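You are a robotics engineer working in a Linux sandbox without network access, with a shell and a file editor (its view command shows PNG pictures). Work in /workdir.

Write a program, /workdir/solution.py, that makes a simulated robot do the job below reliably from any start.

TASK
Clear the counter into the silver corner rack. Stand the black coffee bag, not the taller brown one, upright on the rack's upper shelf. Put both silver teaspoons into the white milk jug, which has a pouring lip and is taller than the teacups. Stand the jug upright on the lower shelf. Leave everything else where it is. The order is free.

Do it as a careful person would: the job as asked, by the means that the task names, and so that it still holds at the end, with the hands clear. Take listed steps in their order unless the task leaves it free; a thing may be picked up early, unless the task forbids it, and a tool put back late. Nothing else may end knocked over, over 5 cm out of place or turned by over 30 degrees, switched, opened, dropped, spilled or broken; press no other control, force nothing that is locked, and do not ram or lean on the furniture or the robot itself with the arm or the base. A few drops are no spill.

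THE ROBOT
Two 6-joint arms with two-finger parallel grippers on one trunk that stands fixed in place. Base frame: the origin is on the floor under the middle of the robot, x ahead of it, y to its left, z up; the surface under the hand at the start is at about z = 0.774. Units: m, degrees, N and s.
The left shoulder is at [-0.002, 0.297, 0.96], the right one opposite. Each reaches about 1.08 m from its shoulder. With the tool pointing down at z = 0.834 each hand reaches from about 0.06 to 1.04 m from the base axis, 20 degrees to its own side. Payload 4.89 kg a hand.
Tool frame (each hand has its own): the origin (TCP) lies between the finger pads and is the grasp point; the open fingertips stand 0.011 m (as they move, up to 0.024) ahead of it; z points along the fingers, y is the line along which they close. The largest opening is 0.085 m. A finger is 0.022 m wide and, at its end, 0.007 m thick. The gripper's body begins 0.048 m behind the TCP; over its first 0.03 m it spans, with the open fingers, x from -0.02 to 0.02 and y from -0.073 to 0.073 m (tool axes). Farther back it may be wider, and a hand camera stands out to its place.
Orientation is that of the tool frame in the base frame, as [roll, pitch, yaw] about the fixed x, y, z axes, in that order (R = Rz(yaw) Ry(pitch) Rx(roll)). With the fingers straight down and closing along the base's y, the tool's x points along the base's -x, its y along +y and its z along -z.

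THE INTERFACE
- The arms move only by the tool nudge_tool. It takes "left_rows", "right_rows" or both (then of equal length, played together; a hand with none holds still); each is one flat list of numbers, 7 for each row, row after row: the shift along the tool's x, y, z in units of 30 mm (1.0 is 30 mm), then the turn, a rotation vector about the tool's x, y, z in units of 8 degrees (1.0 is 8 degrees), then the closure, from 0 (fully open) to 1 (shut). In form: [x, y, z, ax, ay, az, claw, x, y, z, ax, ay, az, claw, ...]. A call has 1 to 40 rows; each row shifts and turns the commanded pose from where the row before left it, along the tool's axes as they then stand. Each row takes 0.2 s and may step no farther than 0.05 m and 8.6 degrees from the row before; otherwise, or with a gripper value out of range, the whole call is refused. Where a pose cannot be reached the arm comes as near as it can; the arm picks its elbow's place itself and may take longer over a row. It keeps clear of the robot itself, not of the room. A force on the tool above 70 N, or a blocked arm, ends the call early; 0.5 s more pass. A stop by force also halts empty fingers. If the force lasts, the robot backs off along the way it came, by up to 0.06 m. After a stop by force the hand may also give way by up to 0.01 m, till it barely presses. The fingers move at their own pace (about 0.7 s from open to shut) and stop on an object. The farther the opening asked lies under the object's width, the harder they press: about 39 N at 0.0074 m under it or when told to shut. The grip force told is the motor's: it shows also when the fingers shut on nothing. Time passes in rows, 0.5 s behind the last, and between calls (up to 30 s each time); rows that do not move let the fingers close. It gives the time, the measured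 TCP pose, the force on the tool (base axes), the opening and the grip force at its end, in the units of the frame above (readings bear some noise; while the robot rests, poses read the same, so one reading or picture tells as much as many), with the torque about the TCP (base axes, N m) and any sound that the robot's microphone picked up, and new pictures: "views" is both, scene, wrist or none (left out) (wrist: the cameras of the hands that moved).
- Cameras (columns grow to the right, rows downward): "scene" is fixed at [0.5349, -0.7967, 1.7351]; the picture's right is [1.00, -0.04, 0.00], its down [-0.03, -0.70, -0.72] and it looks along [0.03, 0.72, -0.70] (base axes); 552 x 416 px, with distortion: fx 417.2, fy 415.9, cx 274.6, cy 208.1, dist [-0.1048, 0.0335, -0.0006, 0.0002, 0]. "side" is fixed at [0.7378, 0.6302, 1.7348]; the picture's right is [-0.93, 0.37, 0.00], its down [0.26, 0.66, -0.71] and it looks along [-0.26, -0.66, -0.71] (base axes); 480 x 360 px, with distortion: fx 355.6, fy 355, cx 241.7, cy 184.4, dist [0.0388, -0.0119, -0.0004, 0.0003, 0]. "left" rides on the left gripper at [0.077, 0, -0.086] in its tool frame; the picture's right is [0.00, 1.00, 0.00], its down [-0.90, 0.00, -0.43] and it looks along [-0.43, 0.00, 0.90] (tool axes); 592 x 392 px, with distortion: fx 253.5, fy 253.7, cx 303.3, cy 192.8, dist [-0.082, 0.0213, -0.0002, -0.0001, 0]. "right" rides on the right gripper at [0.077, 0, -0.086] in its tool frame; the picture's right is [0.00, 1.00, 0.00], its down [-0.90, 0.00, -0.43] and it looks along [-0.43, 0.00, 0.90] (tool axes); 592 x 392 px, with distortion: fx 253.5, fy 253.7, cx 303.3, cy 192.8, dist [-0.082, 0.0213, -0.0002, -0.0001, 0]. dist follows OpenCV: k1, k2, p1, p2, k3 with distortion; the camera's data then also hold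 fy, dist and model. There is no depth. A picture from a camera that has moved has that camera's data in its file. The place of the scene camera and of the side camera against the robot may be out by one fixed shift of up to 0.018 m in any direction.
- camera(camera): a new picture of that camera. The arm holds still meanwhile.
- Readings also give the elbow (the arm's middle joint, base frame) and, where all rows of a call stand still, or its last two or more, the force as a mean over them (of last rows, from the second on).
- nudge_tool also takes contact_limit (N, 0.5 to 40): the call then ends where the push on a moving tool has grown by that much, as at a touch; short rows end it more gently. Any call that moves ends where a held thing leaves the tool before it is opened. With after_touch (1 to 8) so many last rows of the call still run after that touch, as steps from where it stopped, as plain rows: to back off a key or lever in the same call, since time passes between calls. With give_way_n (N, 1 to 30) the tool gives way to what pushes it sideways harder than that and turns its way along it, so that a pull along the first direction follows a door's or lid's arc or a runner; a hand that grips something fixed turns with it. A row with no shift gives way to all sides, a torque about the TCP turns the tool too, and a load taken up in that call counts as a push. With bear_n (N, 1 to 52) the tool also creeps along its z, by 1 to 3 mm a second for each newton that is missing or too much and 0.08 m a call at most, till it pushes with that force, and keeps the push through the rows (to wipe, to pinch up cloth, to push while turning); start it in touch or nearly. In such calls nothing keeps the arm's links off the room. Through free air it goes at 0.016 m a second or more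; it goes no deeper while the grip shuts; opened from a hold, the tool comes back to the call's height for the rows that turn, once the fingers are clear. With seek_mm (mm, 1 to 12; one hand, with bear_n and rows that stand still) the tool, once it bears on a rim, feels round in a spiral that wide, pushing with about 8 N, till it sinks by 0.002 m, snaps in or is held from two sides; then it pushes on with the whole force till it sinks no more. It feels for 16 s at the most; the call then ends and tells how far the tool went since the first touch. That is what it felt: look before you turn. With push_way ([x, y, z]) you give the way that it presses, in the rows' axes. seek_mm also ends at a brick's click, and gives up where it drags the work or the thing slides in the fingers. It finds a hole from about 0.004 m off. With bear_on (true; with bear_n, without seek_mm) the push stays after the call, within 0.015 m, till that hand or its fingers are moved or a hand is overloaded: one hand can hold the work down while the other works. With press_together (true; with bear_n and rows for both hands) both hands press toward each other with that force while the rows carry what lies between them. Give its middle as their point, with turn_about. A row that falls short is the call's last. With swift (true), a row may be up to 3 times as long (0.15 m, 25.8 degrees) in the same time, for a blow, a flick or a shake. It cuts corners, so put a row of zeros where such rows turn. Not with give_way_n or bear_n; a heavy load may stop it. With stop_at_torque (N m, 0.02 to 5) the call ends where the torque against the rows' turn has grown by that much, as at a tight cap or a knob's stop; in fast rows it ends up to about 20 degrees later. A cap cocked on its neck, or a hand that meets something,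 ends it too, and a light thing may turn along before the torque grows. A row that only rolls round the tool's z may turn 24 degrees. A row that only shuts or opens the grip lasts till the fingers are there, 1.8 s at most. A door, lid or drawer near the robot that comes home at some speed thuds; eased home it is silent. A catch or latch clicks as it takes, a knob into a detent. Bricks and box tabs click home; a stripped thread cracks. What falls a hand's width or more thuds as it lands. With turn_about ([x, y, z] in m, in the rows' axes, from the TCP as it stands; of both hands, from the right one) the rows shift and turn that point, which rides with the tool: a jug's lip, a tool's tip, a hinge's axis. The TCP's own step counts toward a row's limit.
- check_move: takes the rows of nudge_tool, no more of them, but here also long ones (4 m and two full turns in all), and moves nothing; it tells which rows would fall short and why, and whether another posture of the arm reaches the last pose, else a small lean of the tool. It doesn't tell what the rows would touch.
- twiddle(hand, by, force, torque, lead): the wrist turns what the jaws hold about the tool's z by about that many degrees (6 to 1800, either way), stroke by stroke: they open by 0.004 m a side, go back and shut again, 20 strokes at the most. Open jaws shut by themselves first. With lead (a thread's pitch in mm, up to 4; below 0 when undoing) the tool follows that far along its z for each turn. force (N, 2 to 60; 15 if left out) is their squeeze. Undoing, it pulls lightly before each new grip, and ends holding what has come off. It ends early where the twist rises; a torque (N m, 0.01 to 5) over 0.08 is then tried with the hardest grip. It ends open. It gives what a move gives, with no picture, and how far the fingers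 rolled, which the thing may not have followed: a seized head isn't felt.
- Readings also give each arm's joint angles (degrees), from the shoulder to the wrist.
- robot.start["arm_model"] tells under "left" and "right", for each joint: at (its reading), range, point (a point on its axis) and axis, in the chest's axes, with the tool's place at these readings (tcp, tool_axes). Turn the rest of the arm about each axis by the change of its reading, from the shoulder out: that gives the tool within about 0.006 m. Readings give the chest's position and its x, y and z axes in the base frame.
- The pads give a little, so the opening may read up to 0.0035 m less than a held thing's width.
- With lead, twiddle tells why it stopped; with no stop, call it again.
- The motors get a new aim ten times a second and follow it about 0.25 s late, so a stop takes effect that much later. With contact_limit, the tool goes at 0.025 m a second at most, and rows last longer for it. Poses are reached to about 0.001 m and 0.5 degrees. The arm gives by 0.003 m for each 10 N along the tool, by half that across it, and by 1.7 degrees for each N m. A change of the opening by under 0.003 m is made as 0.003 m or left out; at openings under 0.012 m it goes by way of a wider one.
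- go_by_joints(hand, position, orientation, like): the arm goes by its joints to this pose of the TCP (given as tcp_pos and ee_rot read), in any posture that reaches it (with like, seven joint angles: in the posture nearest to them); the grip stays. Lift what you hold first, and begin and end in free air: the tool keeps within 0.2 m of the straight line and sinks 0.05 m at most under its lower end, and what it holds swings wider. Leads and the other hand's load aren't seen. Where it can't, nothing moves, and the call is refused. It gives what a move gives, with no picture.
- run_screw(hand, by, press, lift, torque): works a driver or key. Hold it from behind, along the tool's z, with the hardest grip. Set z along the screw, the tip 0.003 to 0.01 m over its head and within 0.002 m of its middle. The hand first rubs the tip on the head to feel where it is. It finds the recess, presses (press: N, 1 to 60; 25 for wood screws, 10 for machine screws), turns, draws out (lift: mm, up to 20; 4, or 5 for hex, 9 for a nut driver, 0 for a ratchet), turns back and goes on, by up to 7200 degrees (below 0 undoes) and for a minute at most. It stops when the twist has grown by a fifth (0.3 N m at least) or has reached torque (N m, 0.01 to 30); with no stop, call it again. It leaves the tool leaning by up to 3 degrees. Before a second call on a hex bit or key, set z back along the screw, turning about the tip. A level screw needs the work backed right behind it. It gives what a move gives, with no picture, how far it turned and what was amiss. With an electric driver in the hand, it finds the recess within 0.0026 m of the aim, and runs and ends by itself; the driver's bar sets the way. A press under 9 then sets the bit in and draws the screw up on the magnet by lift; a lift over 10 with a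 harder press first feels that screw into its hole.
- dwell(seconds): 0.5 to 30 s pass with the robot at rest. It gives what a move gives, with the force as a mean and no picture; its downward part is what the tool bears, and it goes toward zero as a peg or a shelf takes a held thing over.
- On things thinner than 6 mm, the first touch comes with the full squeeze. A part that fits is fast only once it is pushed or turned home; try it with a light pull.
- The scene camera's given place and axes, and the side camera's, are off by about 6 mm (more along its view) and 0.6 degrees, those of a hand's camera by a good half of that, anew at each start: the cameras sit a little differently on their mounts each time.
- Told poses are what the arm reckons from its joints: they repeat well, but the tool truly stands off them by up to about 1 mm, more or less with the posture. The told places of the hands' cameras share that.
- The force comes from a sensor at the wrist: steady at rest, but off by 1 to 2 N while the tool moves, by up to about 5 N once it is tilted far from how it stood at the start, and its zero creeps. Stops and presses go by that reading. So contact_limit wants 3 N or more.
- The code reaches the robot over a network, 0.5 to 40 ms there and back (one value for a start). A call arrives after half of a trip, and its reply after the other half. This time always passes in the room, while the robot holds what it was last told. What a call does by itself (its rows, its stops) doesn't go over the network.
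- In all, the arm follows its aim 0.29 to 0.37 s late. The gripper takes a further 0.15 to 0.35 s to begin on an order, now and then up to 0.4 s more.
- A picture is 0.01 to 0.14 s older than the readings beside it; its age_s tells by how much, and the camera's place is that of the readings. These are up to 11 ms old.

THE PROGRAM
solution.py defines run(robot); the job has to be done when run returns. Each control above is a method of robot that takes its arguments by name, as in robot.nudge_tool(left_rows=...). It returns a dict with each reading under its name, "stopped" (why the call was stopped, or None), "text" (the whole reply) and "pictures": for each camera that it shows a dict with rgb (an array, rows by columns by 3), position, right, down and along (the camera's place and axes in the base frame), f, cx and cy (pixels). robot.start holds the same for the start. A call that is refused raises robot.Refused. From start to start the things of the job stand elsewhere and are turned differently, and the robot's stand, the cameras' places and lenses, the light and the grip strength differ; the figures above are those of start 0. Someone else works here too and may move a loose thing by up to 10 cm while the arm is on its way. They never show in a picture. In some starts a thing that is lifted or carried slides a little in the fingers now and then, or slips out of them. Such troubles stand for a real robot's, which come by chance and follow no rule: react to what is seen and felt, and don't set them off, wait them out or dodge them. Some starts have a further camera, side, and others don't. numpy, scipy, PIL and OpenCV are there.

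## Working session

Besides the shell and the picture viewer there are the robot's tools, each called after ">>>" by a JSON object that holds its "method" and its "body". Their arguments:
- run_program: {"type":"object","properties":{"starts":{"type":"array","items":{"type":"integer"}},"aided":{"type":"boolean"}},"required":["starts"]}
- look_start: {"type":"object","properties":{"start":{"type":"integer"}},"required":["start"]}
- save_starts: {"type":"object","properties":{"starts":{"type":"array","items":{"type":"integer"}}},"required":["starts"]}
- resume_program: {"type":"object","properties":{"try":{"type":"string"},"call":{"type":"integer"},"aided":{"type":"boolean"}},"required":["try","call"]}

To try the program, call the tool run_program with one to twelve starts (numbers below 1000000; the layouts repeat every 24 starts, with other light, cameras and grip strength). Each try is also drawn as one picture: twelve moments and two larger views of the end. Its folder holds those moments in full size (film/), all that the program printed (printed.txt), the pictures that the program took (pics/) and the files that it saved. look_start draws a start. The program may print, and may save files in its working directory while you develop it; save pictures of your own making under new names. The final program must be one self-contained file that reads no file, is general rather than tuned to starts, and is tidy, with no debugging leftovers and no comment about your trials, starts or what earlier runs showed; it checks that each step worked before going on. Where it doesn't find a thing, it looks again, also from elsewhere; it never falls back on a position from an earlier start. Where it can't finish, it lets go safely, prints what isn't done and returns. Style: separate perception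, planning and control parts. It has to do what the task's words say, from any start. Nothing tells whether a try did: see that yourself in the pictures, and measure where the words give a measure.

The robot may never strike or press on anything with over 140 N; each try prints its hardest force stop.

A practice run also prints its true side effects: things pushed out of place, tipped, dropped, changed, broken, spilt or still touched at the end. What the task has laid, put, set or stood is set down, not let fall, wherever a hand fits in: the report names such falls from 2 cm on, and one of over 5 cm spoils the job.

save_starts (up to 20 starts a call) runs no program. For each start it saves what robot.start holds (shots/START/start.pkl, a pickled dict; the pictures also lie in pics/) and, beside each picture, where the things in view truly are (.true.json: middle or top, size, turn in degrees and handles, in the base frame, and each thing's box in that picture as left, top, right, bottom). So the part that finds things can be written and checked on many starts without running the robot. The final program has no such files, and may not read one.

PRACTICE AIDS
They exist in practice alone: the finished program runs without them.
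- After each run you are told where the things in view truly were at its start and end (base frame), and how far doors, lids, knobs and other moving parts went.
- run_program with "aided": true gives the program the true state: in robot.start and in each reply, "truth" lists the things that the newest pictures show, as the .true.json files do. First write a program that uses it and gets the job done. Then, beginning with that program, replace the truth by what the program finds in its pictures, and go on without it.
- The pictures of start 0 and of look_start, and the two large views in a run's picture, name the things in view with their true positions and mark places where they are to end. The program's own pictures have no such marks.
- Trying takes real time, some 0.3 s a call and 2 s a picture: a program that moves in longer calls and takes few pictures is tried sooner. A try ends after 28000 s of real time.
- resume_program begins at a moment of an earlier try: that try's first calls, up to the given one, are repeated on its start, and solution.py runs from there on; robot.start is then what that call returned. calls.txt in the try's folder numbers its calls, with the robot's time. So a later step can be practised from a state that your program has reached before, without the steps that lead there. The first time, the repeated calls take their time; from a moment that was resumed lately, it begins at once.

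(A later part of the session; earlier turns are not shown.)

```bash
cd /workdir && cat dev/parts/34_things.py dev/parts/36_room.py dev/tracing.py
```

```text
# =============================================================================
# Perception: the things of the job
# =============================================================================

NO_OFFSET = np.zeros((1, 3))


@dataclass
class Fit:
    pose: np.ndarray
    match: float    # how well the outline lies on edges, up to 1
    seen: float     # how many whole outlines the views show together


def edge_match(views, shape, pose, offsets=NO_OFFSET):
    """The match and the seen amount of a shape's outline, for each of some small offsets from a pose."""
    match, seen = np.zeros((2, len(offsets)))
    for view in views:
        if view.sees(apply(pose, shape.skin[::3])).any():
            edges = outline(view, shape, pose)
            edges = edges[::len(edges.points) // 100 + 1]
            pixels = view.project(apply(pose, edges.points) + offsets[:, None])
            clear = sample(view.clear, pixels) > 0.99
            match += (clear * (sample(view.edges, pixels) * doubled(edges.normals)).sum(-1)).mean(1)
            seen += clear.mean(1)
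    return match / (seen + 0.1), seen


def best_match(views, shape, poses, offsets=NO_OFFSET):
    """The best of some poses, each moved by each of the offsets."""
    matches = np.array([edge_match(views, shape, pose, offsets)[0] for pose in poses])
    i, j = np.unravel_index(matches.argmax(), matches.shape)
    return shift(*offsets[j]) @ poses[i]


def fit_edges(views, shape, pose_of, freedoms, reaches=(4, 3, 2, 2), polarity=0):
    """Draw an outline onto the pictures' edges; pose_of takes as many values, each of a likely size of 1."""
    values = np.zeros(freedoms)
    views = [view for view in views if view.sees(apply(pose_of(values), shape.skin[::3])).any()]
    for reach in reaches:
        matrix, pull = np.eye(freedoms), -values
        for view in views:
            more = edge_equations(view, pose_of, values, outline(view, shape, pose_of(values)), polarity, reach)
            matrix, pull = matrix + 0.2 * more[0], pull + 0.2 * more[1]
        values = values + np.linalg.solve(matrix, pull)
    match, seen = edge_match(views, shape, pose_of(values))
    return Fit(pose_of(values), match[0], seen[0])


def fit_standing(views, shape, pose, **options):
    def moved(values):
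        return shift(*values[:3] * (0.01, 0.01, 0.0005)) @ pose @ turn("z", 10 * values[3])

    return fit_edges(views, shape, moved, 4, **options)


def fit_held(views, shape, tool, hold, play):
    """The fit of a thing that may have sunk in the fingers and turned between them; play tells by about how much."""
    views = [view.no_finer_than(0.0005 + 0.006 * shape.middle[2], tool[:3, 3]) for view in views]
    turned = tool @ turn("y", span(3 * play[4], play[4] / 3)) @ inv(hold)
    start = inv(tool) @ best_match(views, shape, turned, np.outer(np.linspace(-4, 1, 21) * play[0], UP))
    return fit_edges(views, shape, lambda values: tool @ twist(values * play) @ start, 6)


def level_offsets(reach, step):
    return lattice(span(reach, step), span(reach, step), [0.0]).reshape(-1, 3)


def average(views, images, points):
    """The mean of the views' images at points, which tends to 0 where few views see them."""
    total = count = 0
    for view, image in zip(views, images):
        pixels = view.project(points)
        clear = sample(view.clear, pixels).reshape(points.shape[:-1] + (1,) * (image.ndim - 2))
        total, count = total + clear * sample(image, pixels), count + clear
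    return total / (count + 0.2)


def peaks(scores, places, count, apart):
    """The indices of the highest scores whose places are some way apart."""
    scores, places = scores.ravel().copy(), places.reshape(-1, 3)
    for _ in range(count):
        if scores.max(initial=0) <= 0:
            return
        index = scores.argmax()
        yield index
        scores[norm(places - places[index], axis=1) < apart] = 0


def overlap(shape, pose, other):
    """Whether two poses of a shape cannot be those of two things."""
    return (shape.distance(apply(inv(pose) @ other, shape.skin)) < 0.005).mean() > 0.3


def distinct(fits, shape):
    """The fits, best first, without those that lie on a better one."""
    kept = []
    for fit in sorted(fits, key=lambda fit: -fit.match):
        if not any(overlap(shape, other.pose, fit.pose) for other in kept):
            kept.append(fit)
    return kept


SEARCH_STEP = 0.003
TEXTURE_NOISE = 0.07


def search_area(middle, reach):
    """A grid of places at the middle's height."""
    return middle + lattice(span(reach[0], SEARCH_STEP), span(reach[1], SEARCH_STEP), [0.0])[:, :, 0]


def spoon_look(points):
    """How a lying spoon shows in a view's texture at points of its frame, and which of them are near it.

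    The stem is light, a soft shadow runs round stem and bowl, and all of it is busy.
    """
    x, y = points[..., 0], points[..., 1]
    stem = np.hypot(x - np.clip(x, -0.066, 0.022), y)
    bowl = np.hypot((x - 0.048) / 0.0255, y / 0.018)
    shadow = np.interp(x, (-0.07, -0.03), (0.3, 0.7)) * bell(stem / 0.012) + 0.5 * bell((bowl - 0.96) / 0.4)
    busy = np.maximum(bell(stem / 0.009), bell((bowl / 1.24) ** 2))
    return np.stack([bell(stem / 0.0036) - shadow, busy], axis=-1), (stem < 0.022) | (bowl < 1.8)


def spoon_match(views, poses):
    """The correlation of the views with a lying spoon's look, for an array of poses."""
    points = lattice(span(0.096, 0.003), span(0.034, 0.002), [0.0]).reshape(-1, 3)
    points[:, 2] = np.interp(points[:, 0], (-0.07, 0.005, 0.02, 0.035), (0.002, 0.012, 0.013, 0.007))
    look, near = spoon_look(points)
    look, points = look[near], apply(poses, points[near])
    weights = np.any([view.sees(points) for view in views], axis=0)[..., None] / len(look)

    def centred(values):
        return values - (weights * values).sum(1, keepdims=True) / (weights.sum(1, keepdims=True) + 1e-9)

    look, seen = centred(look), centred(average(views, [view.texture for view in views], points))
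    spreads = (weights * look ** 2).sum(1) * ((weights * seen ** 2).sum(1) + TEXTURE_NOISE ** 2)
    return ((weights * look * seen).sum(1) / np.sqrt(spreads + 1e-9)).mean(1) * weights.sum((1, 2)) ** 0.25


def fit_spoon(views, pose):
    views = [view for view in views if view.sees(apply(pose, SPOON.skin)).any()] or views[:1]
    for step in (0.002, 0.001, 0.0004):
        moves = lattice(span(4 * step, 2 * step), span(step, step), span(1200 * step, 1200 * step)).reshape(-1, 3)
        poses = np.array([pose @ shift(x, y) @ turn("z", yaw) for x, y, yaw in moves])
        matches = spoon_match(views, poses)
        pose = poses[matches.argmax()]
    return Fit(pose, matches.max(), sum(view.sees(apply(pose, SPOON.skin)).mean() for view in views))


def track_spoon(views, pose):
    fit = fit_spoon(views, pose)
    return replace(fit, pose=fit_standing(views, SPOON, fit.pose).pose)


def find_spoons(views, area):
    """Fits of a spoon wherever the counter looks most like one, best first."""
    seen = average(views, [view.texture for view in views], area + SPOON.middle)
    yaws = np.arange(0, 360, 8)
    looks, nears = spoon_look(apply(turn("z", -yaws)[:, None], search_area(np.zeros(3), (0.096, 0.096))))
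    scores = np.zeros((len(yaws), area.size // 3), np.float32)
    for i, channel in itertools.product(range(len(yaws)), range(2)):
        image, look, near = seen[..., channel], looks[i, ..., channel], nears[i]
        mean = near / near.sum()
        variance = cv2.filter2D(image ** 2, -1, mean) - cv2.filter2D(image, -1, mean) ** 2
        product = cv2.filter2D(image, -1, (look - look[near].mean()) / look[near].std() * mean)
        scores[i] += (product / np.sqrt(variance + TEXTURE_NOISE ** 2)).ravel() / 2
    guesses = [shift(*area.reshape(-1, 3)[index]) @ turn("z", yaws[scores[:, index].argmax()])
               for index in peaks(scores.max(0) - 0.25, area, 6, 0.05)]
    return distinct([fit for fit in (fit_spoon(views, guess) for guess in guesses) if fit.match > 0.53], SPOON)


def find_handle(views, jug):
    """The fit of a spoon that leans in the jug, by its handle over the rim."""
    options = lattice(np.arange(0.0, 360.0, 4.0), (0.019, 0.023, 0.027, 0.031), (8, 13, 18, 23, 28), span(12, 6)).reshape(-1, 4)
    azimuth, radius, lean, skew = options.T
    at_rim = np.tile(shift(z=JUG.mouth[0, 2]), (len(options), 1, 1))
    at_rim[:, 0, 3] = radius
    poses = jug @ turn("z", azimuth) @ at_rim @ turn("x", skew) @ turn("y", 90 + lean) @ shift(0.028, 0.0, -0.007)
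    points = apply(poses, lattice(np.linspace(-0.066, -0.022, 12), (-0.003, 0.003), [0.007]).reshape(-1, 3))
    match, seen = np.zeros((2, len(poses)))
    for view in views:
        pixels = view.project(points)
        clear = sample(view.clear, pixels)
        match -= (clear * (sample(view.edges, pixels) * doubled(unit(pixels[:, -2] - pixels[:, 0]))[:, None]).sum(-1)).mean(1)
        seen += clear.mean(1)
    best = np.argmax(match / (seen + 0.3))
    return Fit(poses[best], match[best] / (seen[best] + 0.1), seen[best])


def track_jug(views, pose):
    views = [view.no_finer_than(0.0009, pose[:3, 3]) for view in views]
    return fit_standing(views, JUG, best_match(views, JUG, [pose], level_offsets(0.006, 0.002)))


def find_jugs(views, area):
    """Fits of the jug wherever something of its height and shape stands, best first."""
    column = area[:, :, None] + np.outer((0.02, 0.05, 0.09), UP)
    spots = area[average(views, [1 - view.plain for view in views], column).mean(-1) > 0.5]
    tiles = np.unique(np.floor(spots / 0.1), axis=0, return_inverse=True)[1].ravel()
    scores, fits = np.zeros(len(spots)), []
    for tile in np.unique(tiles):
        here = spots[tiles == tile]
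        scores[tiles == tile] = edge_match(views, JUG_BODY, shift(*here.mean(0)), here - here.mean(0))[0]
    for index in peaks(scores, spots, 4, 0.03):
        body = fit_standing(views, JUG_BODY, shift(*spots[index])).pose
        fits.append(fit_standing(views, JUG, best_match(views, JUG, body @ turn("z", np.arange(0, 360, 7.5)))))
    return distinct([fit for fit in fits if fit.match > 0.36 and fit.seen > 1.2], JUG)


def redness(views, pose):
    """How much the red outweighs the green on a bag's body."""
    body = apply(pose, box(span(0.02, 0.01), span(0.01, 0.01), np.arange(0.03, 0.14, 0.02)))
    red, green, blue = np.median(average(views, [view.colour for view in views], body), axis=0)
    return 3 * (red - green) / (red + green + blue + 1e-3)


def track_bag(views, pose):
    """The black bag's fit. It may have slumped a little; the pose is the one that puts its top right."""
    views = [view.no_finer_than(0.0013, pose[:3, 3]) for view in views]
    start = best_match(views, BAG, pose @ turn("z", span(5, 5)), level_offsets(0.012, 0.003))

    def slumped(values):
        shear = np.eye(4)
        shear[:3, 2] += values[3:] * (0.01, 0.03, 0.01)
        return start @ shift(*values[:2] * 0.01) @ turn("z", 8 * values[2]) @ shear

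    fit = fit_edges(views, BAG, slumped, 6, (5, 4, 3, 2), polarity=1)
    upright = shift(z=pose[2, 3]) @ turn("z", bearing(fit.pose[:3, 0]))
    x, y, _ = apply(fit.pose, BAG_NECK) - apply(upright, BAG_NECK)
    return replace(fit, pose=shift(x, y) @ upright)


def find_bags(views, area, shape=BAG):
    """Fits of the black or of the brown bag wherever something dark and tall stands, best first."""
    area = area[::2, ::2]
    column = area[:, :, None] + np.outer((0.03, 0.07, 0.11, 0.15), UP)
    dark = blur(average(views, [np.clip((0.85 - view.grey) / 0.3, 0, 1) for view in views], column).mean(-1), 3.0)
    fits = []
    for index in peaks(dark - 0.3, area, 4, 0.08):
        guesses = shift(*area.reshape(-1, 3)[index]) @ turn("z", np.arange(0, 360, 7.5))
        fits.append(fit_standing(views, shape, best_match(views, shape, guesses, level_offsets(0.036, 0.004)), polarity=1))
    fits = [fit for fit in fits if fit.match > 0.3 and fit.seen > 0.9]
    return distinct([fit for fit in fits if (redness(views, fit.pose) > 0.11) == (shape is BROWN_BAG)], shape)


# =============================================================================
# Perception: the room
# =============================================================================

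@dataclass
class Inventory:
    """The things that have been found."""
    rack: Thing = None
    brown_bag: Thing = None
    bag: Thing = None
    jug: Thing = None
    spoons: list = field(default_factory=list)

    @property
    def things(self):
        return [thing for thing in (self.rack, self.brown_bag, self.bag, self.jug, *self.spoons) if thing]

    @property
    def complete(self):
        return len(self.things) == 6


def whole_counter(height):
    return search_area(np.array([0.7, 0.0, height]), (0.52, 0.85))


def past(views, things, margin=3):
    """The views without all that the things cover."""
    return [view.behind([part for thing in things for part in thing.parts], margin) for view in views]


def take_inventory(views):
    found = Inventory()
    rack = find_rack(views)
    if rack is None:
        return found
    found.rack, area = Thing(RACK, rack), whole_counter(rack[2, 3])

    def best(shape, fits):
        return Thing(shape, fits[0].pose) if fits else None

    found.bag = best(BAG, find_bags(views, area))
    found.brown_bag = best(BROWN_BAG, find_bags(past(views, found.things), area, BROWN_BAG))
    if found.bag:
        others = [thing for thing in found.things if thing is not found.bag]
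        found.bag.pose = track_bag(unhidden(views, others, found.bag.middle), found.bag.pose).pose
    found.jug = best(JUG, find_jugs(past(views, found.things), area))
    found.spoons = [Thing(SPOON, fit.pose) for fit in find_spoons(past(views, found.things), area)[:2]]
    return found


def find_wall(views, rack):
    """The wall behind the rack, by the shadow along its foot: a pose whose x axis points into it."""
    depths = np.arange(RACK_CORNER[0], 0.35, 0.002)
    lines = apply(rack, lattice(depths, span(1.0, 0.01), [0.0])[:, :, 0])
    shade = ndimage.gaussian_filter1d(average(views, [view.texture for view in views], lines)[..., 0].mean(1), 5.0)
    climb = 0.009   # the shadow climbs the wall, which makes it seem farther off
    return rack @ shift(max(depths[0], depths[shade.argmin()] - climb) if shade.min() < -0.08 else depths[0])


def map_clutter(views, found):
    """The distance field of whatever else stands on the counter, and the spots with bare counter all round.

    A thing's height is where the edges of all views come to lie on one another.
    """
    step = 0.005
    cells = lattice(np.arange(0.2, 1.25, step), span(0.85, step), found.rack.pose[2, 3] + np.arange(0.0, 0.13, step))
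    agreement = np.zeros(cells.shape[:3], np.float32)
    for level in range(cells.shape[2]):
        total = count = 0
        for view in views:
            pixels = view.project(cells[:, :, level])
            clear, slope = cv2.erode(sample(view.clear, pixels), disc(1)), gradient(sample(view.grey, pixels), 0.5)
            total, count = total + slope * (clear / np.hypot(norm(slope, axis=2), 0.03))[..., None], count + clear
        agreement[:, :, level] = norm(total, axis=2) / (count + 1.5)
    edges = (agreement > 0.62) & (agreement >= ndimage.maximum_filter(agreement, (1, 1, 11)))
    edges &= agreement > 0.93 * ndimage.maximum_filter(agreement, (5, 5, 21))
    footprint = average(views, [1 - view.plain for view in views], cells[:, :, 1]) > 0.7
    edges = large_patches(edges, 8) & (footprint & among_things(found, cells[:, :, 0], (0.03, 0.5)))[..., None]
    filled = np.logical_or.accumulate(edges[..., ::-1], axis=2)[..., ::-1]
    filled[..., :2] = filled[..., 2:3]
    bare = (ndimage.distance_transform_edt(~footprint) * step > 0.09) & among_things(found, cells[:, :, 0], (-0.02, 0.05))
    return DistanceField(filled, cells[0, 0, 0], step), cells[::3, ::3, 0][bare[::3, ::3]]


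def among_things(found, points, margins):
    """Which points lie within the stretch of counter that the things stand on, across it and along it."""
    local = inv(found.rack.pose)
    spots = apply(local, [thing.pose[:3, 3] for thing in found.things if thing is not found.brown_bag])[:, :2]
    points = apply(local, points)[..., :2]
    return ((points > spots.min(0) - margins) & (points < spots.max(0) + margins + RACK_CORNER)).all(-1)


BALL = np.vstack([ring(1.08 * math.cos(angle), 1.08 * math.sin(angle), 8) for angle in np.radians([-65, -22, 22, 65])])


@dataclass
class Shot:
    """A hand camera's picture, with the tool's pose and the robot's parts that may show in it."""
    hand: str
    picture: dict
    tool: np.ndarray
    robot_parts: list


class Eyes:
    """The two hand cameras."""

    def __init__(self, robot, arms):
        self.robot, self.arms = robot, arms
        self.mounts = dict.fromkeys(arms, HAND_CAMERA)

    def shoot(self, arm):
        parts = [apply(arm.pose, part) for part in hand_parts(arm.opening)]
        for other in self.arms.values():
            centres, radii = other.balls
            shown = LINKS if other is arm else slice(None)
            parts += [centre + radius * BALL for centre, radius in zip(centres[shown], radii[shown])]
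        return Shot(arm.hand, self.robot.camera(camera=arm.hand)["pictures"][arm.hand], arm.pose, parts)

    def calibrate(self, shots):
        """Find how the cameras sit, from shots with the grippers open."""
        for hand in {shot.hand for shot in shots}:
            self.mounts[hand] = find_mount([shot.picture for shot in shots if shot.hand == hand])

    def view(self, shot):
        return View(shot.picture["rgb"], Lens.of(shot.picture), shot.tool @ self.mounts[shot.hand]).behind(shot.robot_parts, 4)

    def look(self, arm):
        return self.view(self.shoot(arm))



# ---- dev tracing (never in the final program)
import pickle, time, traceback, sys
np.set_printoptions(precision=3, suppress=True, linewidth=220)
_LOG=[]; _T=open('trace.txt','w',buffering=1); _S=dict(truth=None,time=0,t0=time.time(),stack=[])
def _say(*a): print(f"{_S['time']:.0f}s/{time.time()-_S['t0']:.0f}",*a,file=_T)
def _true_pose(t):
    if 'size' not in t:
        c=np.array(t['corners']); k=max(range(4),key=lambda k:(norm((c[k]-c[k-1])[:2])>.108)*10+c[k,2]+c[k-1,2])
        return shift(*t['centre'])@turn('z',bearing((c[k]+c[k-1])/2-c.mean(0))-90)@shift(z=-.116)
    P=shift(*t['centre'])@turn('z',t['yaw'])@shift(z=-t['size'][2]/2)
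    return P@shift(-.018) if t['name']=='milk jug' else P
def _versus(shape,pose):
    c=[t for t in _S['truth'] or [] if t['name']==shape.name.replace('black ','') and t.get('size',[0]*3)[2]<.25]
    if not c: return ''
    m=apply(pose,(.018,0,.05) if 'jug' in shape.name else shape.middle); t=min(c,key=lambda t:norm(t['centre']-m))
    return f"true-seen {np.round((t['centre']-m)@pose[:3,:3]*1000)} yaw {wrap(bearing(_true_pose(t)[:3,0])-bearing(pose[:3,0])):.0f} tilt {t.get('tilt')}/{tilt(pose):.0f}"+(f" top {t['top_z']-pose[2,3]:.3f}" if 'top_z' in t else '')
class _Robot:
    def __init__(s,r): s.r=r
    def __getattr__(s,n):
        f=getattr(s.r,n)
        if n not in('camera','nudge_tool','dwell'): return f
        def g(**k):
            r=f(**k); _S['time']=r.get('time',_S['time'])
            if n=='camera':
                _S['truth']=(_S['truth'] or [] if _S.get('last')=='camera' else [])+(r.get('truth') or [])
            _S['last']=n
            if n=='nudge_tool' and r['stopped']:
                h='left' if 'left_rows' in k else 'right'; _say('     stop',r['stopped'][:90],r[h+'_ft_force'],r[h+'_opening'])
            snd=[l for l in r['text'].split('\n') if 'sound' in l or 'heard' in l]
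            if snd: _say('     SOUND',snd)
            return r
        return g
def _wrap(owner,name,after):
    f=owner[name] if isinstance(owner,dict) else owner.__dict__[name]
    def g(*a,**k):
        _S['stack'].append(name)
        try: r=f(*a,**k)
        finally: _S['stack'].pop()
        try: after(r,*a)
        except Exception: _say('trace error',traceback.format_exc())
        return r
    if isinstance(owner,dict): owner[name]=g
    else: setattr(owner,name,g)
def _shot(r,eyes,arm):
    _LOG.append(dict(tag='/'.join(_S['stack']),what=_S.get('what'),cam=arm.hand,pic=r.picture,truth=_S['truth'],arms={h:(a.pose,a.joints,a.opening) for h,a in eyes.arms.items()},
        expect=_S['h'].thing.pose if 'h' in _S else None,things=[(t.shape.name,t.pose) for t in _S['h'].place.scene.things] if 'h' in _S else None))
_wrap(Eyes,'shoot',_shot)
_G=globals()
for _n,_sh in(('track_bag',BAG),('track_jug',JUG),('track_spoon',SPOON)):
    _wrap(_G,_n,lambda f,v,p,_n=_n,_sh=_sh:_say(f'   #{len(_LOG)-1} {_n} {f.match:.2f}/{f.seen:.1f} moved {gap(p,f.pose)[0]*1e3:.0f}',_versus(_sh,f.pose)))
for _n,_sh in(('find_bags',BAG),('find_jugs',JUG),('find_spoons',SPOON)):
    _wrap(_G,_n,lambda F,*a,_n=_n,_sh=_sh:_say(f'   #{len(_LOG)-1} {_n}',[f'{f.match:.2f}/{f.seen:.1f} {f.pose[:3,3]} {bearing(f.pose[:3,0]):.0f}' for f in F]))
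_wrap(_G,'find_handle',lambda f,*a:_say(f'   #{len(_LOG)-1} handle {f.match:.2f}/{f.seen:.1f}',_versus(SPOON,f.pose)))
_wrap(_G,'fit_held',lambda f,v,sh,tool,hold,*a:_say(f'   #{len(_LOG)-1} held {f.match:.2f}/{f.seen:.1f}',np.round(untwist(inv(tool)@f.pose@hold)*([1000]*3+[1]*3)),_versus(sh,f.pose)))
_wrap(_G,'plan_transfer',lambda t,*a:_say('  plan',t.hand,round(t.cost,1),'' if t.grip is None else t.grip.poses[0][:3,2]))
_wrap(_G,'plan_delivery',lambda d,*a:_say('  delivery',d and (d[0].poses[0][:3,3],round(bearing(d[0].poses[0][:3,0])),len(d[1]))))
_wrap(_G,'find_wall',lambda w,v,rack:_say('rack',rack[:3,3],round(bearing(rack[:3,0]),1),'wall',round((inv(rack)@w)[0,3],3)))
_wrap(Arm,'weigh',lambda w,a:_say(f'     weigh {w:.1f} z {a.pose[2,3]:.4f} open {a.opening}'))
_wrap(Workplace,'post',lambda a,*_:a or _say('  NO POST'))
for _c,_n in[(Workplace,'explore'),(Workplace,'survey')]+[(c,n) for c in(Handling,BagHandling,JugHandling,SpoonHandling) for n in('take','relocate','look_ahead','inspect','confirm_jug','shut') if n in c.__dict__]: _wrap(_c,_n,lambda *a:None)
for _c in(Handling,BagHandling,SpoonHandling): _wrap(_c,'set_down',lambda r,h,pose,way:_say(f'   down dz {(h.arm.pose-pose@h.hold)[2,3]*1e3:.1f} open {h.arm.opening}'))
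_hrun=Handling.run
def _run_h(h):
    _S['h']=h; _S['what']=h.thing.shape.name; _say('==',h.thing.shape.name); return _hrun(h)
Handling.run=_run_h
_tinit=Trouble.__init__
def _ti(s,*a): _say('  TROUBLE',str(a[0])[:100],'in','/'.join(_S['stack'])); _tinit(s,*a)
Trouble.__init__=_ti
_run=run
def run(robot):
    try: _run(_Robot(robot)); _say('end')
    except Exception: print(traceback.format_exc()); _say(traceback.format_exc())
    finally:
        for e in _LOG: e['pic']=dict(e['pic'],rgb=cv2.imencode('.png',np.asarray(e['pic']['rgb']))[1])
        pickle.dump(_LOG,open('log.pkl','wb'))
```

```bash
cd /workdir && cat dev/parts/50_space.py dev/parts/20_shapes.py
```

```text
# =============================================================================
# Planning: free space, paths and viewpoints
# =============================================================================

WANTED_ROOM = 0.035


@dataclass
class Scene:
    """What is known of the room."""
    counter: float = ROUGH_COUNTER_HEIGHT
    wall: np.ndarray = None          # a pose on the wall whose x axis points into it
    things: list = field(default_factory=list)
    clutter: DistanceField = None    # to whatever else stands on the counter
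    spots: np.ndarray = None         # places with bare counter all round

    def without(self, *things):
        return replace(self, things=[thing for thing in self.things if thing not in things])

    def distance(self, points):
        """The distance to the nearest obstacle other than the counter's top."""
        x, y, z = np.moveaxis(points, -1, 0)
        beam = np.maximum(x - 0.17, z - 0.80)
        mast = np.hypot(x + 0.06, y) - 0.07
        result = np.minimum(np.minimum(beam, mast), FAR)
        if self.wall is not None:
            result = np.minimum(result, (self.wall[:3, 3] - points) @ self.wall[:3, 0])
        if self.clutter is not None:
            low = z < self.counter + 0.2
            result[low] = np.minimum(result[low], self.clutter(points[low]))
        for thing in self.things:
            result = np.minimum(result, thing.distance(points))
        return result


@dataclass
class Space:
    """The scene as one arm meets it, with the other arm standing still."""
    scene: Scene
    arm: Kinematics
    other: tuple = None   # the other arm's balls

    def replacing(self, thing, *others):
        return replace(self, scene=replace(self.scene, things=[*self.scene.without(thing).things, *others]))

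    def room(self, joints, opening, load=None):
        """The least clearance of the arm, and of a load's points (tool frame), for an array of postures."""
        result = np.full(joints.shape[:-1], -1.0)
        valid = ~np.isnan(joints).any(-1)
        postures = joints[valid]
        if len(postures):
            batches = np.array_split(postures, len(postures) // 2000 + 1)
            result[valid] = np.concatenate([self._room(batch, opening, load) for batch in batches])
        return result

    def _room(self, joints, opening, load):
        centres, radii = self.arm.balls(joints, opening)
        room = self.scene.distance(centres)
        room = np.where(room < FAR, room - radii, FAR)
        above = centres[..., 2] - self.scene.counter - radii
        above[:, PADS] += 0.02

        def some(which):
            return centres[:, which], radii[which]

        room = np.min([np.minimum(room, above).min(1),
                       ball_gap(*some(HAND_BODY), *some(LINKS)),
                       ball_gap(*some(CAMERA), *some(WRIST)),
                       ball_gap(*some(slice(LINKS.start)), self.arm.base[None, :3, 3], np.array([0.195]))], axis=0)
        if self.other is not None:
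            room = np.minimum(room, ball_gap(*some(slice(PADS.stop, None, 2)), *self.other) - 0.06)
        if load is not None:
            points = apply(self.arm.forward(joints), load)
            room = np.minimum(room, np.minimum(self.scene.distance(points), points[..., 2] - self.scene.counter + 0.01).min(1))
        return room


def ball_gap(centres, radii, other_centres, other_radii):
    """The least gap between two sets of balls, for an array of such sets."""
    between = centres[..., :, None, :] - other_centres[..., None, :, :]
    return (np.sqrt(np.einsum("...i,...i", between, between)) - radii[:, None] - other_radii).min((-1, -2))


def find_path(start, goal, room, low, high):
    """Waypoints from start to goal that keep clear, or None (two random trees, then shortcuts).

    The coordinates are scaled to act like metres; room(points) gives the clearance at each.
    """
    ends = np.array([start, goal])
    end_room = room(ends)
    rng = np.random.default_rng(0)

    def free(a, b):
        points = np.linspace(a, b, int(norm(b - a) / 0.012) + 2)
        eased = (end_room - 0.004 + 0.12 * norm(points[:, None] - ends, axis=2)).min(1)
        return bool((room(points) >= np.minimum(eased, WANTED_ROOM)).all())

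    def grow(tree, target, reach):
        route = min(tree, key=lambda route: norm(route[-1] - target))
        way = target - route[-1]
        point = route[-1] + way * min(1.0, reach / max(norm(way), 1e-9))
        if not free(route[-1], point):
            return False
        tree.append(route + [point])
        return True

    if end_room.min() <= -1.0:
        return None
    if free(start, goal):
        return [start, goal]
    trees = [[start]], [[goal]]
    for attempt in range(500):
        one, two = trees[attempt % 2], trees[1 - attempt % 2]
        if grow(one, rng.uniform(low, high), rng.choice([0.05, 0.12, 0.25])) and grow(two, one[-1][-1], np.inf):
            break
    else:
        return None
    path = trees[0][-1] + trees[1][-1][-2::-1]
    for _ in range(12):
        for i in range(len(path) - 2, 0, -1):
            if free(path[i - 1], path[i + 1]):
                del path[i]
                continue
            between = path[i - 1] + rng.uniform() * (path[i + 1] - path[i - 1])
            point = path[i] + rng.uniform(0.0, 0.6, len(start)) * (between - path[i])
            if free(path[i - 1], point) and free(point, path[i + 1]):
                path[i] = point
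    return path


JOINT_LEVERS = np.radians([0.7, 0.7, 0.5, 0.3, 0.3, 0.12])


def plan_travel(space, start, goal, opening, load=None):
    """Legs of tool poses that take the arm from one posture to another, or None."""
    if np.isnan([start, goal]).any():
        return None
    low = np.maximum(np.minimum(start, goal) - 35, space.arm.limits[:, 0])
    high = np.minimum(np.maximum(start, goal) + 35, space.arm.limits[:, 1])
    path = find_path(start * JOINT_LEVERS, goal * JOINT_LEVERS, lambda points: space.room(points / JOINT_LEVERS, opening, load),
                     low * JOINT_LEVERS, high * JOINT_LEVERS)
    return path and [space.arm.forward(np.linspace(a, b, int(norm(b - a) / 0.01) + 2) / JOINT_LEVERS)
                     for a, b in zip(path, path[1:])]


def plan_level_carry(space, start, goal, opening, load):
    """Legs of tool poses from start to goal that turn a load about the vertical alone, or None."""
    lever = math.radians(0.2)
    joints = space.arm.inverse(np.array([start, goal]))
    if np.isnan(joints).any():
        return None
    change = goal[:3, :3] @ start[:3, :3].T
    swing = (joints[1] - joints[0]) @ (1, 0, 0, 0, 0, -1) * space.arm.mirror[1, 1]
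    yaw = swing + wrap(bearing((change[0, 0] + change[1, 1], change[1, 0] - change[0, 1])) - swing)

    def poses(points):
        result = turn("z", points[:, 3] / lever) @ start
        result[:, :3, 3] = points[:, :3]
        return result

    ends = np.array([np.r_[start[:3, 3], 0.0], np.r_[goal[:3, 3], yaw * lever]])
    path = find_path(*ends, lambda points: space.room(space.arm.inverse(poses(points)), opening, load),
                     ends.min(0) - (0.2, 0.2, 0.0, 0.1), ends.max(0) + (0.2, 0.2, 0.15, 0.1))
    if path is None:
        return None
    legs = [poses(np.linspace(a, b, int(norm(b - a) / 0.01) + 2)) for a, b in zip(path, path[1:])]
    return legs + [glide(legs[-1][-1], goal)]


def aim_camera(target, azimuth, slant, distance, roll):
    """Tool poses that show the target in the part of the picture that the fingers leave free."""
    back = np.zeros(np.shape(distance) + (4, 4)) + np.eye(4)
    back[..., 2, 3] = -distance
    towards = shift(*target) @ turn("z", azimuth) @ turn("y", 180.0 + slant)
    return towards @ back @ turn("z", roll) @ turn("x", -13.0) @ inv(HAND_CAMERA)


@dataclass
class Sight:
    """What a camera is to see, and from where at best."""
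    marks: np.ndarray
    distance: float
    slant: float              # from the vertical
    subjects: tuple = ()      # the things that the marks lie in
    shunned: tuple = ()       # points from whose direction not to look
    screen: tuple = None      # balls that will stand in the way


def plan_viewpoints(space, joints, opening, sight):
    """(cost, posture) for the best few looks."""
    target = sight.marks.mean(0)
    options = lattice(np.arange(0.0, 360.0, 15.0), np.arange(5.0, 80.0, 12.0), sight.distance * np.array([1.0, 1.25, 1.6]),
                      np.arange(0.0, 360.0, 90.0)).reshape(-1, 4)
    tools = aim_camera(target, *options.T)
    postures = space.arm.inverse(tools)
    keep = space.room(postures, opening) > 0.03
    options, postures, eyes = options[keep], postures[keep], (tools[keep] @ HAND_CAMERA)[:, :3, 3]
    rays = sight.marks[:, None] + np.linspace(0.05, 0.95, 60)[:, None] * (eyes[:, None, None] - sight.marks[:, None])
    hidden = replace(space.scene.without(*sight.subjects), clutter=None).distance(rays).min(-1) < 0.004
    if sight.screen is not None:
        hidden |= ball_gap(rays[:, :, ::4], np.zeros(15), *sight.screen) < 0.005
    cost = (5 * hidden.mean(-1) + np.abs(options[:, 1] - sight.slant) / 25 + 2 * (options[:, 2] / sight.distance - 1)
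            + norm((postures - joints) * JOINT_LEVERS, axis=1) + 0.5 * space.arm.strain(postures))
    for point in sight.shunned:
        apart = np.degrees(np.arccos(np.clip(unit(eyes - target) @ unit(point - target), -1, 1)))
        cost += 3 * np.clip(1 - apart / 55, 0, 1)
    return [(cost[i], postures[i]) for i in np.argsort(cost)[:3]]


# =============================================================================
# Shapes
# =============================================================================

FAR = 0.08    # distances beyond this do not matter


def box(xs, ys, zs):
    return lattice(xs, ys, zs).reshape(-1, 3)


def ring(radius, z, count=24):
    angle = np.linspace(0.0, 2 * math.pi, count, endpoint=False)
    return np.c_[radius * np.cos(angle), radius * np.sin(angle), np.full(count, z)]


def loft(sections):
    """The convex parts between each cross-section and the next."""
    return [np.vstack(pair) for pair in zip(sections, sections[1:])]


def pouch(half_width, profile):
    """A bag from its (height, back, front) profile."""
    return np.vstack([box((-half_width, half_width), (back, front), [z]) for z, back, front in profile])


@dataclass(eq=False)
class Shape:
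    """A rigid thing as convex parts; its origin lies on the surface that it normally stands on."""
    name: str
    parts: list
    mouth: np.ndarray = None

    @cached_property
    def corners(self):
        return np.vstack(self.parts)

    @cached_property
    def middle(self):
        return np.array([0.0, 0.0, self.corners[:, 2].max() / 2])

    def cells(self, step, border):
        """A grid round the shape: its points, and which of them are filled."""
        low, high = self.corners.min(0) - border, self.corners.max(0) + border
        points = lattice(*(np.arange(a, b + step, step) for a, b in zip(low, high)))
        filled = np.zeros(points.shape[:3], bool)
        for part in self.parts:
            first, last = ((np.array([part.min(0), part.max(0)]) - low) / step + 0.5).astype(int)
            region = tuple(slice(a, b + 1) for a, b in zip(first, last))
            planes = ConvexHull(part).equations
            filled[region] |= (points[region] @ planes[:, :3].T + planes[:, 3]).max(-1) < step / 2
        return points, filled

    @cached_property
    def distance(self):
        points, filled = self.cells(0.0025, 0.04)
        return DistanceField(filled, points[0, 0, 0], 0.0025)

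    @cached_property
    def skin(self):
        """Points all over the surface, about a centimetre apart."""
        points, filled = self.cells(0.0025, 0.005)
        points = np.vstack([self.corners, points[filled & ~ndimage.binary_erosion(filled)]])
        return points[np.unique(np.round(points / 0.012), axis=0, return_index=True)[1]]

    def resting(self, attitude):
        """The pose in which the shape, so turned, touches z = 0 with its middle over the origin."""
        x, y, _ = apply(attitude, self.middle)
        return shift(-x, -y, -apply(attitude, self.corners)[:, 2].min()) @ attitude


@dataclass(eq=False)
class Thing:
    shape: Shape
    pose: np.ndarray

    @property
    def middle(self):
        return apply(self.pose, self.shape.middle)

    @property
    def parts(self):
        return [apply(self.pose, part) for part in self.shape.parts]

    def distance(self, points):
        result = np.full(points.shape[:-1], FAR)
        corners = apply(self.pose, self.shape.corners)
        near = ((points > corners.min(0) - FAR) & (points < corners.max(0) + FAR)).all(-1)
        result[near] = self.shape.distance(apply(inv(self.pose), points[near]))
        return result


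def jug_shape():
    """The handle points along +x and the lip along -x."""
    belly = [(0.0265, 0.0), (0.0325, 0.010), (0.0365, 0.022), (0.0375, 0.034), (0.0365, 0.046), (0.0335, 0.060)]
    neck = [belly[-1], (0.0300, 0.076), (0.0295, 0.088), (0.0312, 0.0975)]
    lip = np.array([(-0.0385, 0.003, 0.099), (-0.0385, -0.003, 0.099), (-0.020, 0.024, 0.0975),
                    (-0.020, -0.024, 0.0975), (-0.0295, 0.0, 0.082)])
    loop = np.array([(0.035, 0.028), (0.049, 0.032), (0.062, 0.043), (0.071, 0.056), (0.0725, 0.068),
                     (0.067, 0.080), (0.056, 0.088), (0.043, 0.089), (0.029, 0.082)])
    across = unit(np.gradient(loop, axis=0))[:, ::-1] * (1, -1)
    section = ring(1.0, 0.0, 8)
    handle = [np.c_[x + 0.0045 * a * section[:, 0], 0.007 * section[:, 1], z + 0.0045 * b * section[:, 0]]
              for (x, z), (a, b) in zip(loop, across)]
    parts = [np.vstack([ring(*level) for level in belly]), *loft([ring(*level) for level in neck])]
    mouth = ring(0.0268, 0.0965)
    return Shape("milk jug", parts + [lip] + loft(handle), mouth), Shape("jug's body", parts, mouth)


def spoon_shape():
    """The bowl points along +x."""
    stem = [(-0.070, 0.0036, 0.002), (-0.045, 0.0038, 0.0045), (-0.02, 0.0034, 0.008), (0.005, 0.0024, 0.012),
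            (0.020, 0.0022, 0.013), (0.029, 0.0045, 0.011)]
    oval = ring(1.0, 0.0, 20)
    bowl = np.vstack([oval * (0.0220, 0.0145, 0.0) + (0.048, 0.0, 0.008), oval * (0.008, 0.005, 0.0) + (0.047, 0.0, 0.0)])
    return Shape("teaspoon", [bowl] + loft([box([x], (-w, w), (z - 0.001, z + 0.001)) for x, w, z in stem]))


# The rack's frame has its origin on the counter under the middle of the shelves, with the
# straight sides towards +x (the wall) and +y.
SHELF_HEIGHTS = {"lower": 0.0135, "upper": 0.2635}
RACK_CORNER = np.array([0.105, 0.105])
RACK_RADIUS = 0.259
RIM_HEIGHT = 0.044
# The middles of the flowers that are punched into each shelf.
FLOWERS = np.array([(-110.8, 71.2), (-47.7, 57.8), (12.5, 68.3), (70.2, 68.9), (-92.2, 9.3), (-27.0, -0.1),
                    (36.1, 13.4), (78.6, -26.3), (-49.7, -47.5), (26.5, -41.7), (8.8, -92.0), (71.1, -109.4)]) / 1000


def rack_shape():
    arc = np.radians(np.linspace(183.0, 267.0, 15))
    edge = RACK_CORNER + np.vstack([(0.0, 0.0), (0.012 - RACK_RADIUS, 0.0), RACK_RADIUS * np.c_[np.cos(arc), np.sin(arc)],
                                    (0.0, 0.012 - RACK_RADIUS), (0.0, 0.0)])
    top = SHELF_HEIGHTS["upper"] + RIM_HEIGHT
    parts = [box((x - 0.008, x + 0.008), (0.104, 0.109), (0.0, top)) for x in (-0.108, 0.058)]
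    parts.append(box((0.104, 0.109), (-0.098, -0.082), (0.0, top)))
    parts.append(box((-0.112, 0.062), (0.104, 0.109), (top, top + 0.05)))
    for z in SHELF_HEIGHTS.values():
        parts.append(np.vstack([box([x], [y], (z - 0.002, z)) for x, y in edge]))
        parts += loft([np.vstack([box([x * k], [y * k], (z, z + RIM_HEIGHT)) for k in (1.0, 0.98)]) for x, y in edge])
    return Shape("corner rack", parts)


JUG, JUG_BODY = jug_shape()
FULL_JUG = Shape("milk jug", JUG.parts + loft([ring(0.026, 0.097), ring(0.034, 0.143)]))   # with room for the spoons
RIMLESS_JUG = Shape("milk jug", [part for part in JUG.parts if part[:, 2].max() < 0.08 or part[:, 0].min() > 0])
SPOON = spoon_shape()
SPOON_END = (-0.07, 0.0, 0.002)
RACK = rack_shape()
# A bag's printed front faces +y; its sealed top edge runs along x, above the front.
BAG_TOP = (0.0, 0.044, 0.232)
BAG_NECK = (0.0, 0.025, 0.16)
BAG = Shape("black coffee bag", [pouch(0.0592, [(0.0, -0.043, 0.029), (0.05, -0.042, 0.035), (0.097, -0.036, 0.040),
                                                (0.16, -0.002, 0.044), (0.232, 0.043, 0.045)])])
# The black bag is soft: it leans to its front when it stands, and straightens when it hangs by its top.
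HANGING_BAG = Shape("black coffee bag", [pouch(0.0592, [(0.0, -0.043, 0.029), (0.09, -0.044, 0.032), (0.232, -0.006, -0.004)])])
BROWN_BAG = Shape("brown coffee bag", [pouch(0.052, [(0.0, -0.044, 0.035), (0.06, -0.046, 0.040), (0.12, -0.040, 0.043),
                                                     (0.19, -0.01, 0.045), (0.278, 0.040, 0.044)])])
```

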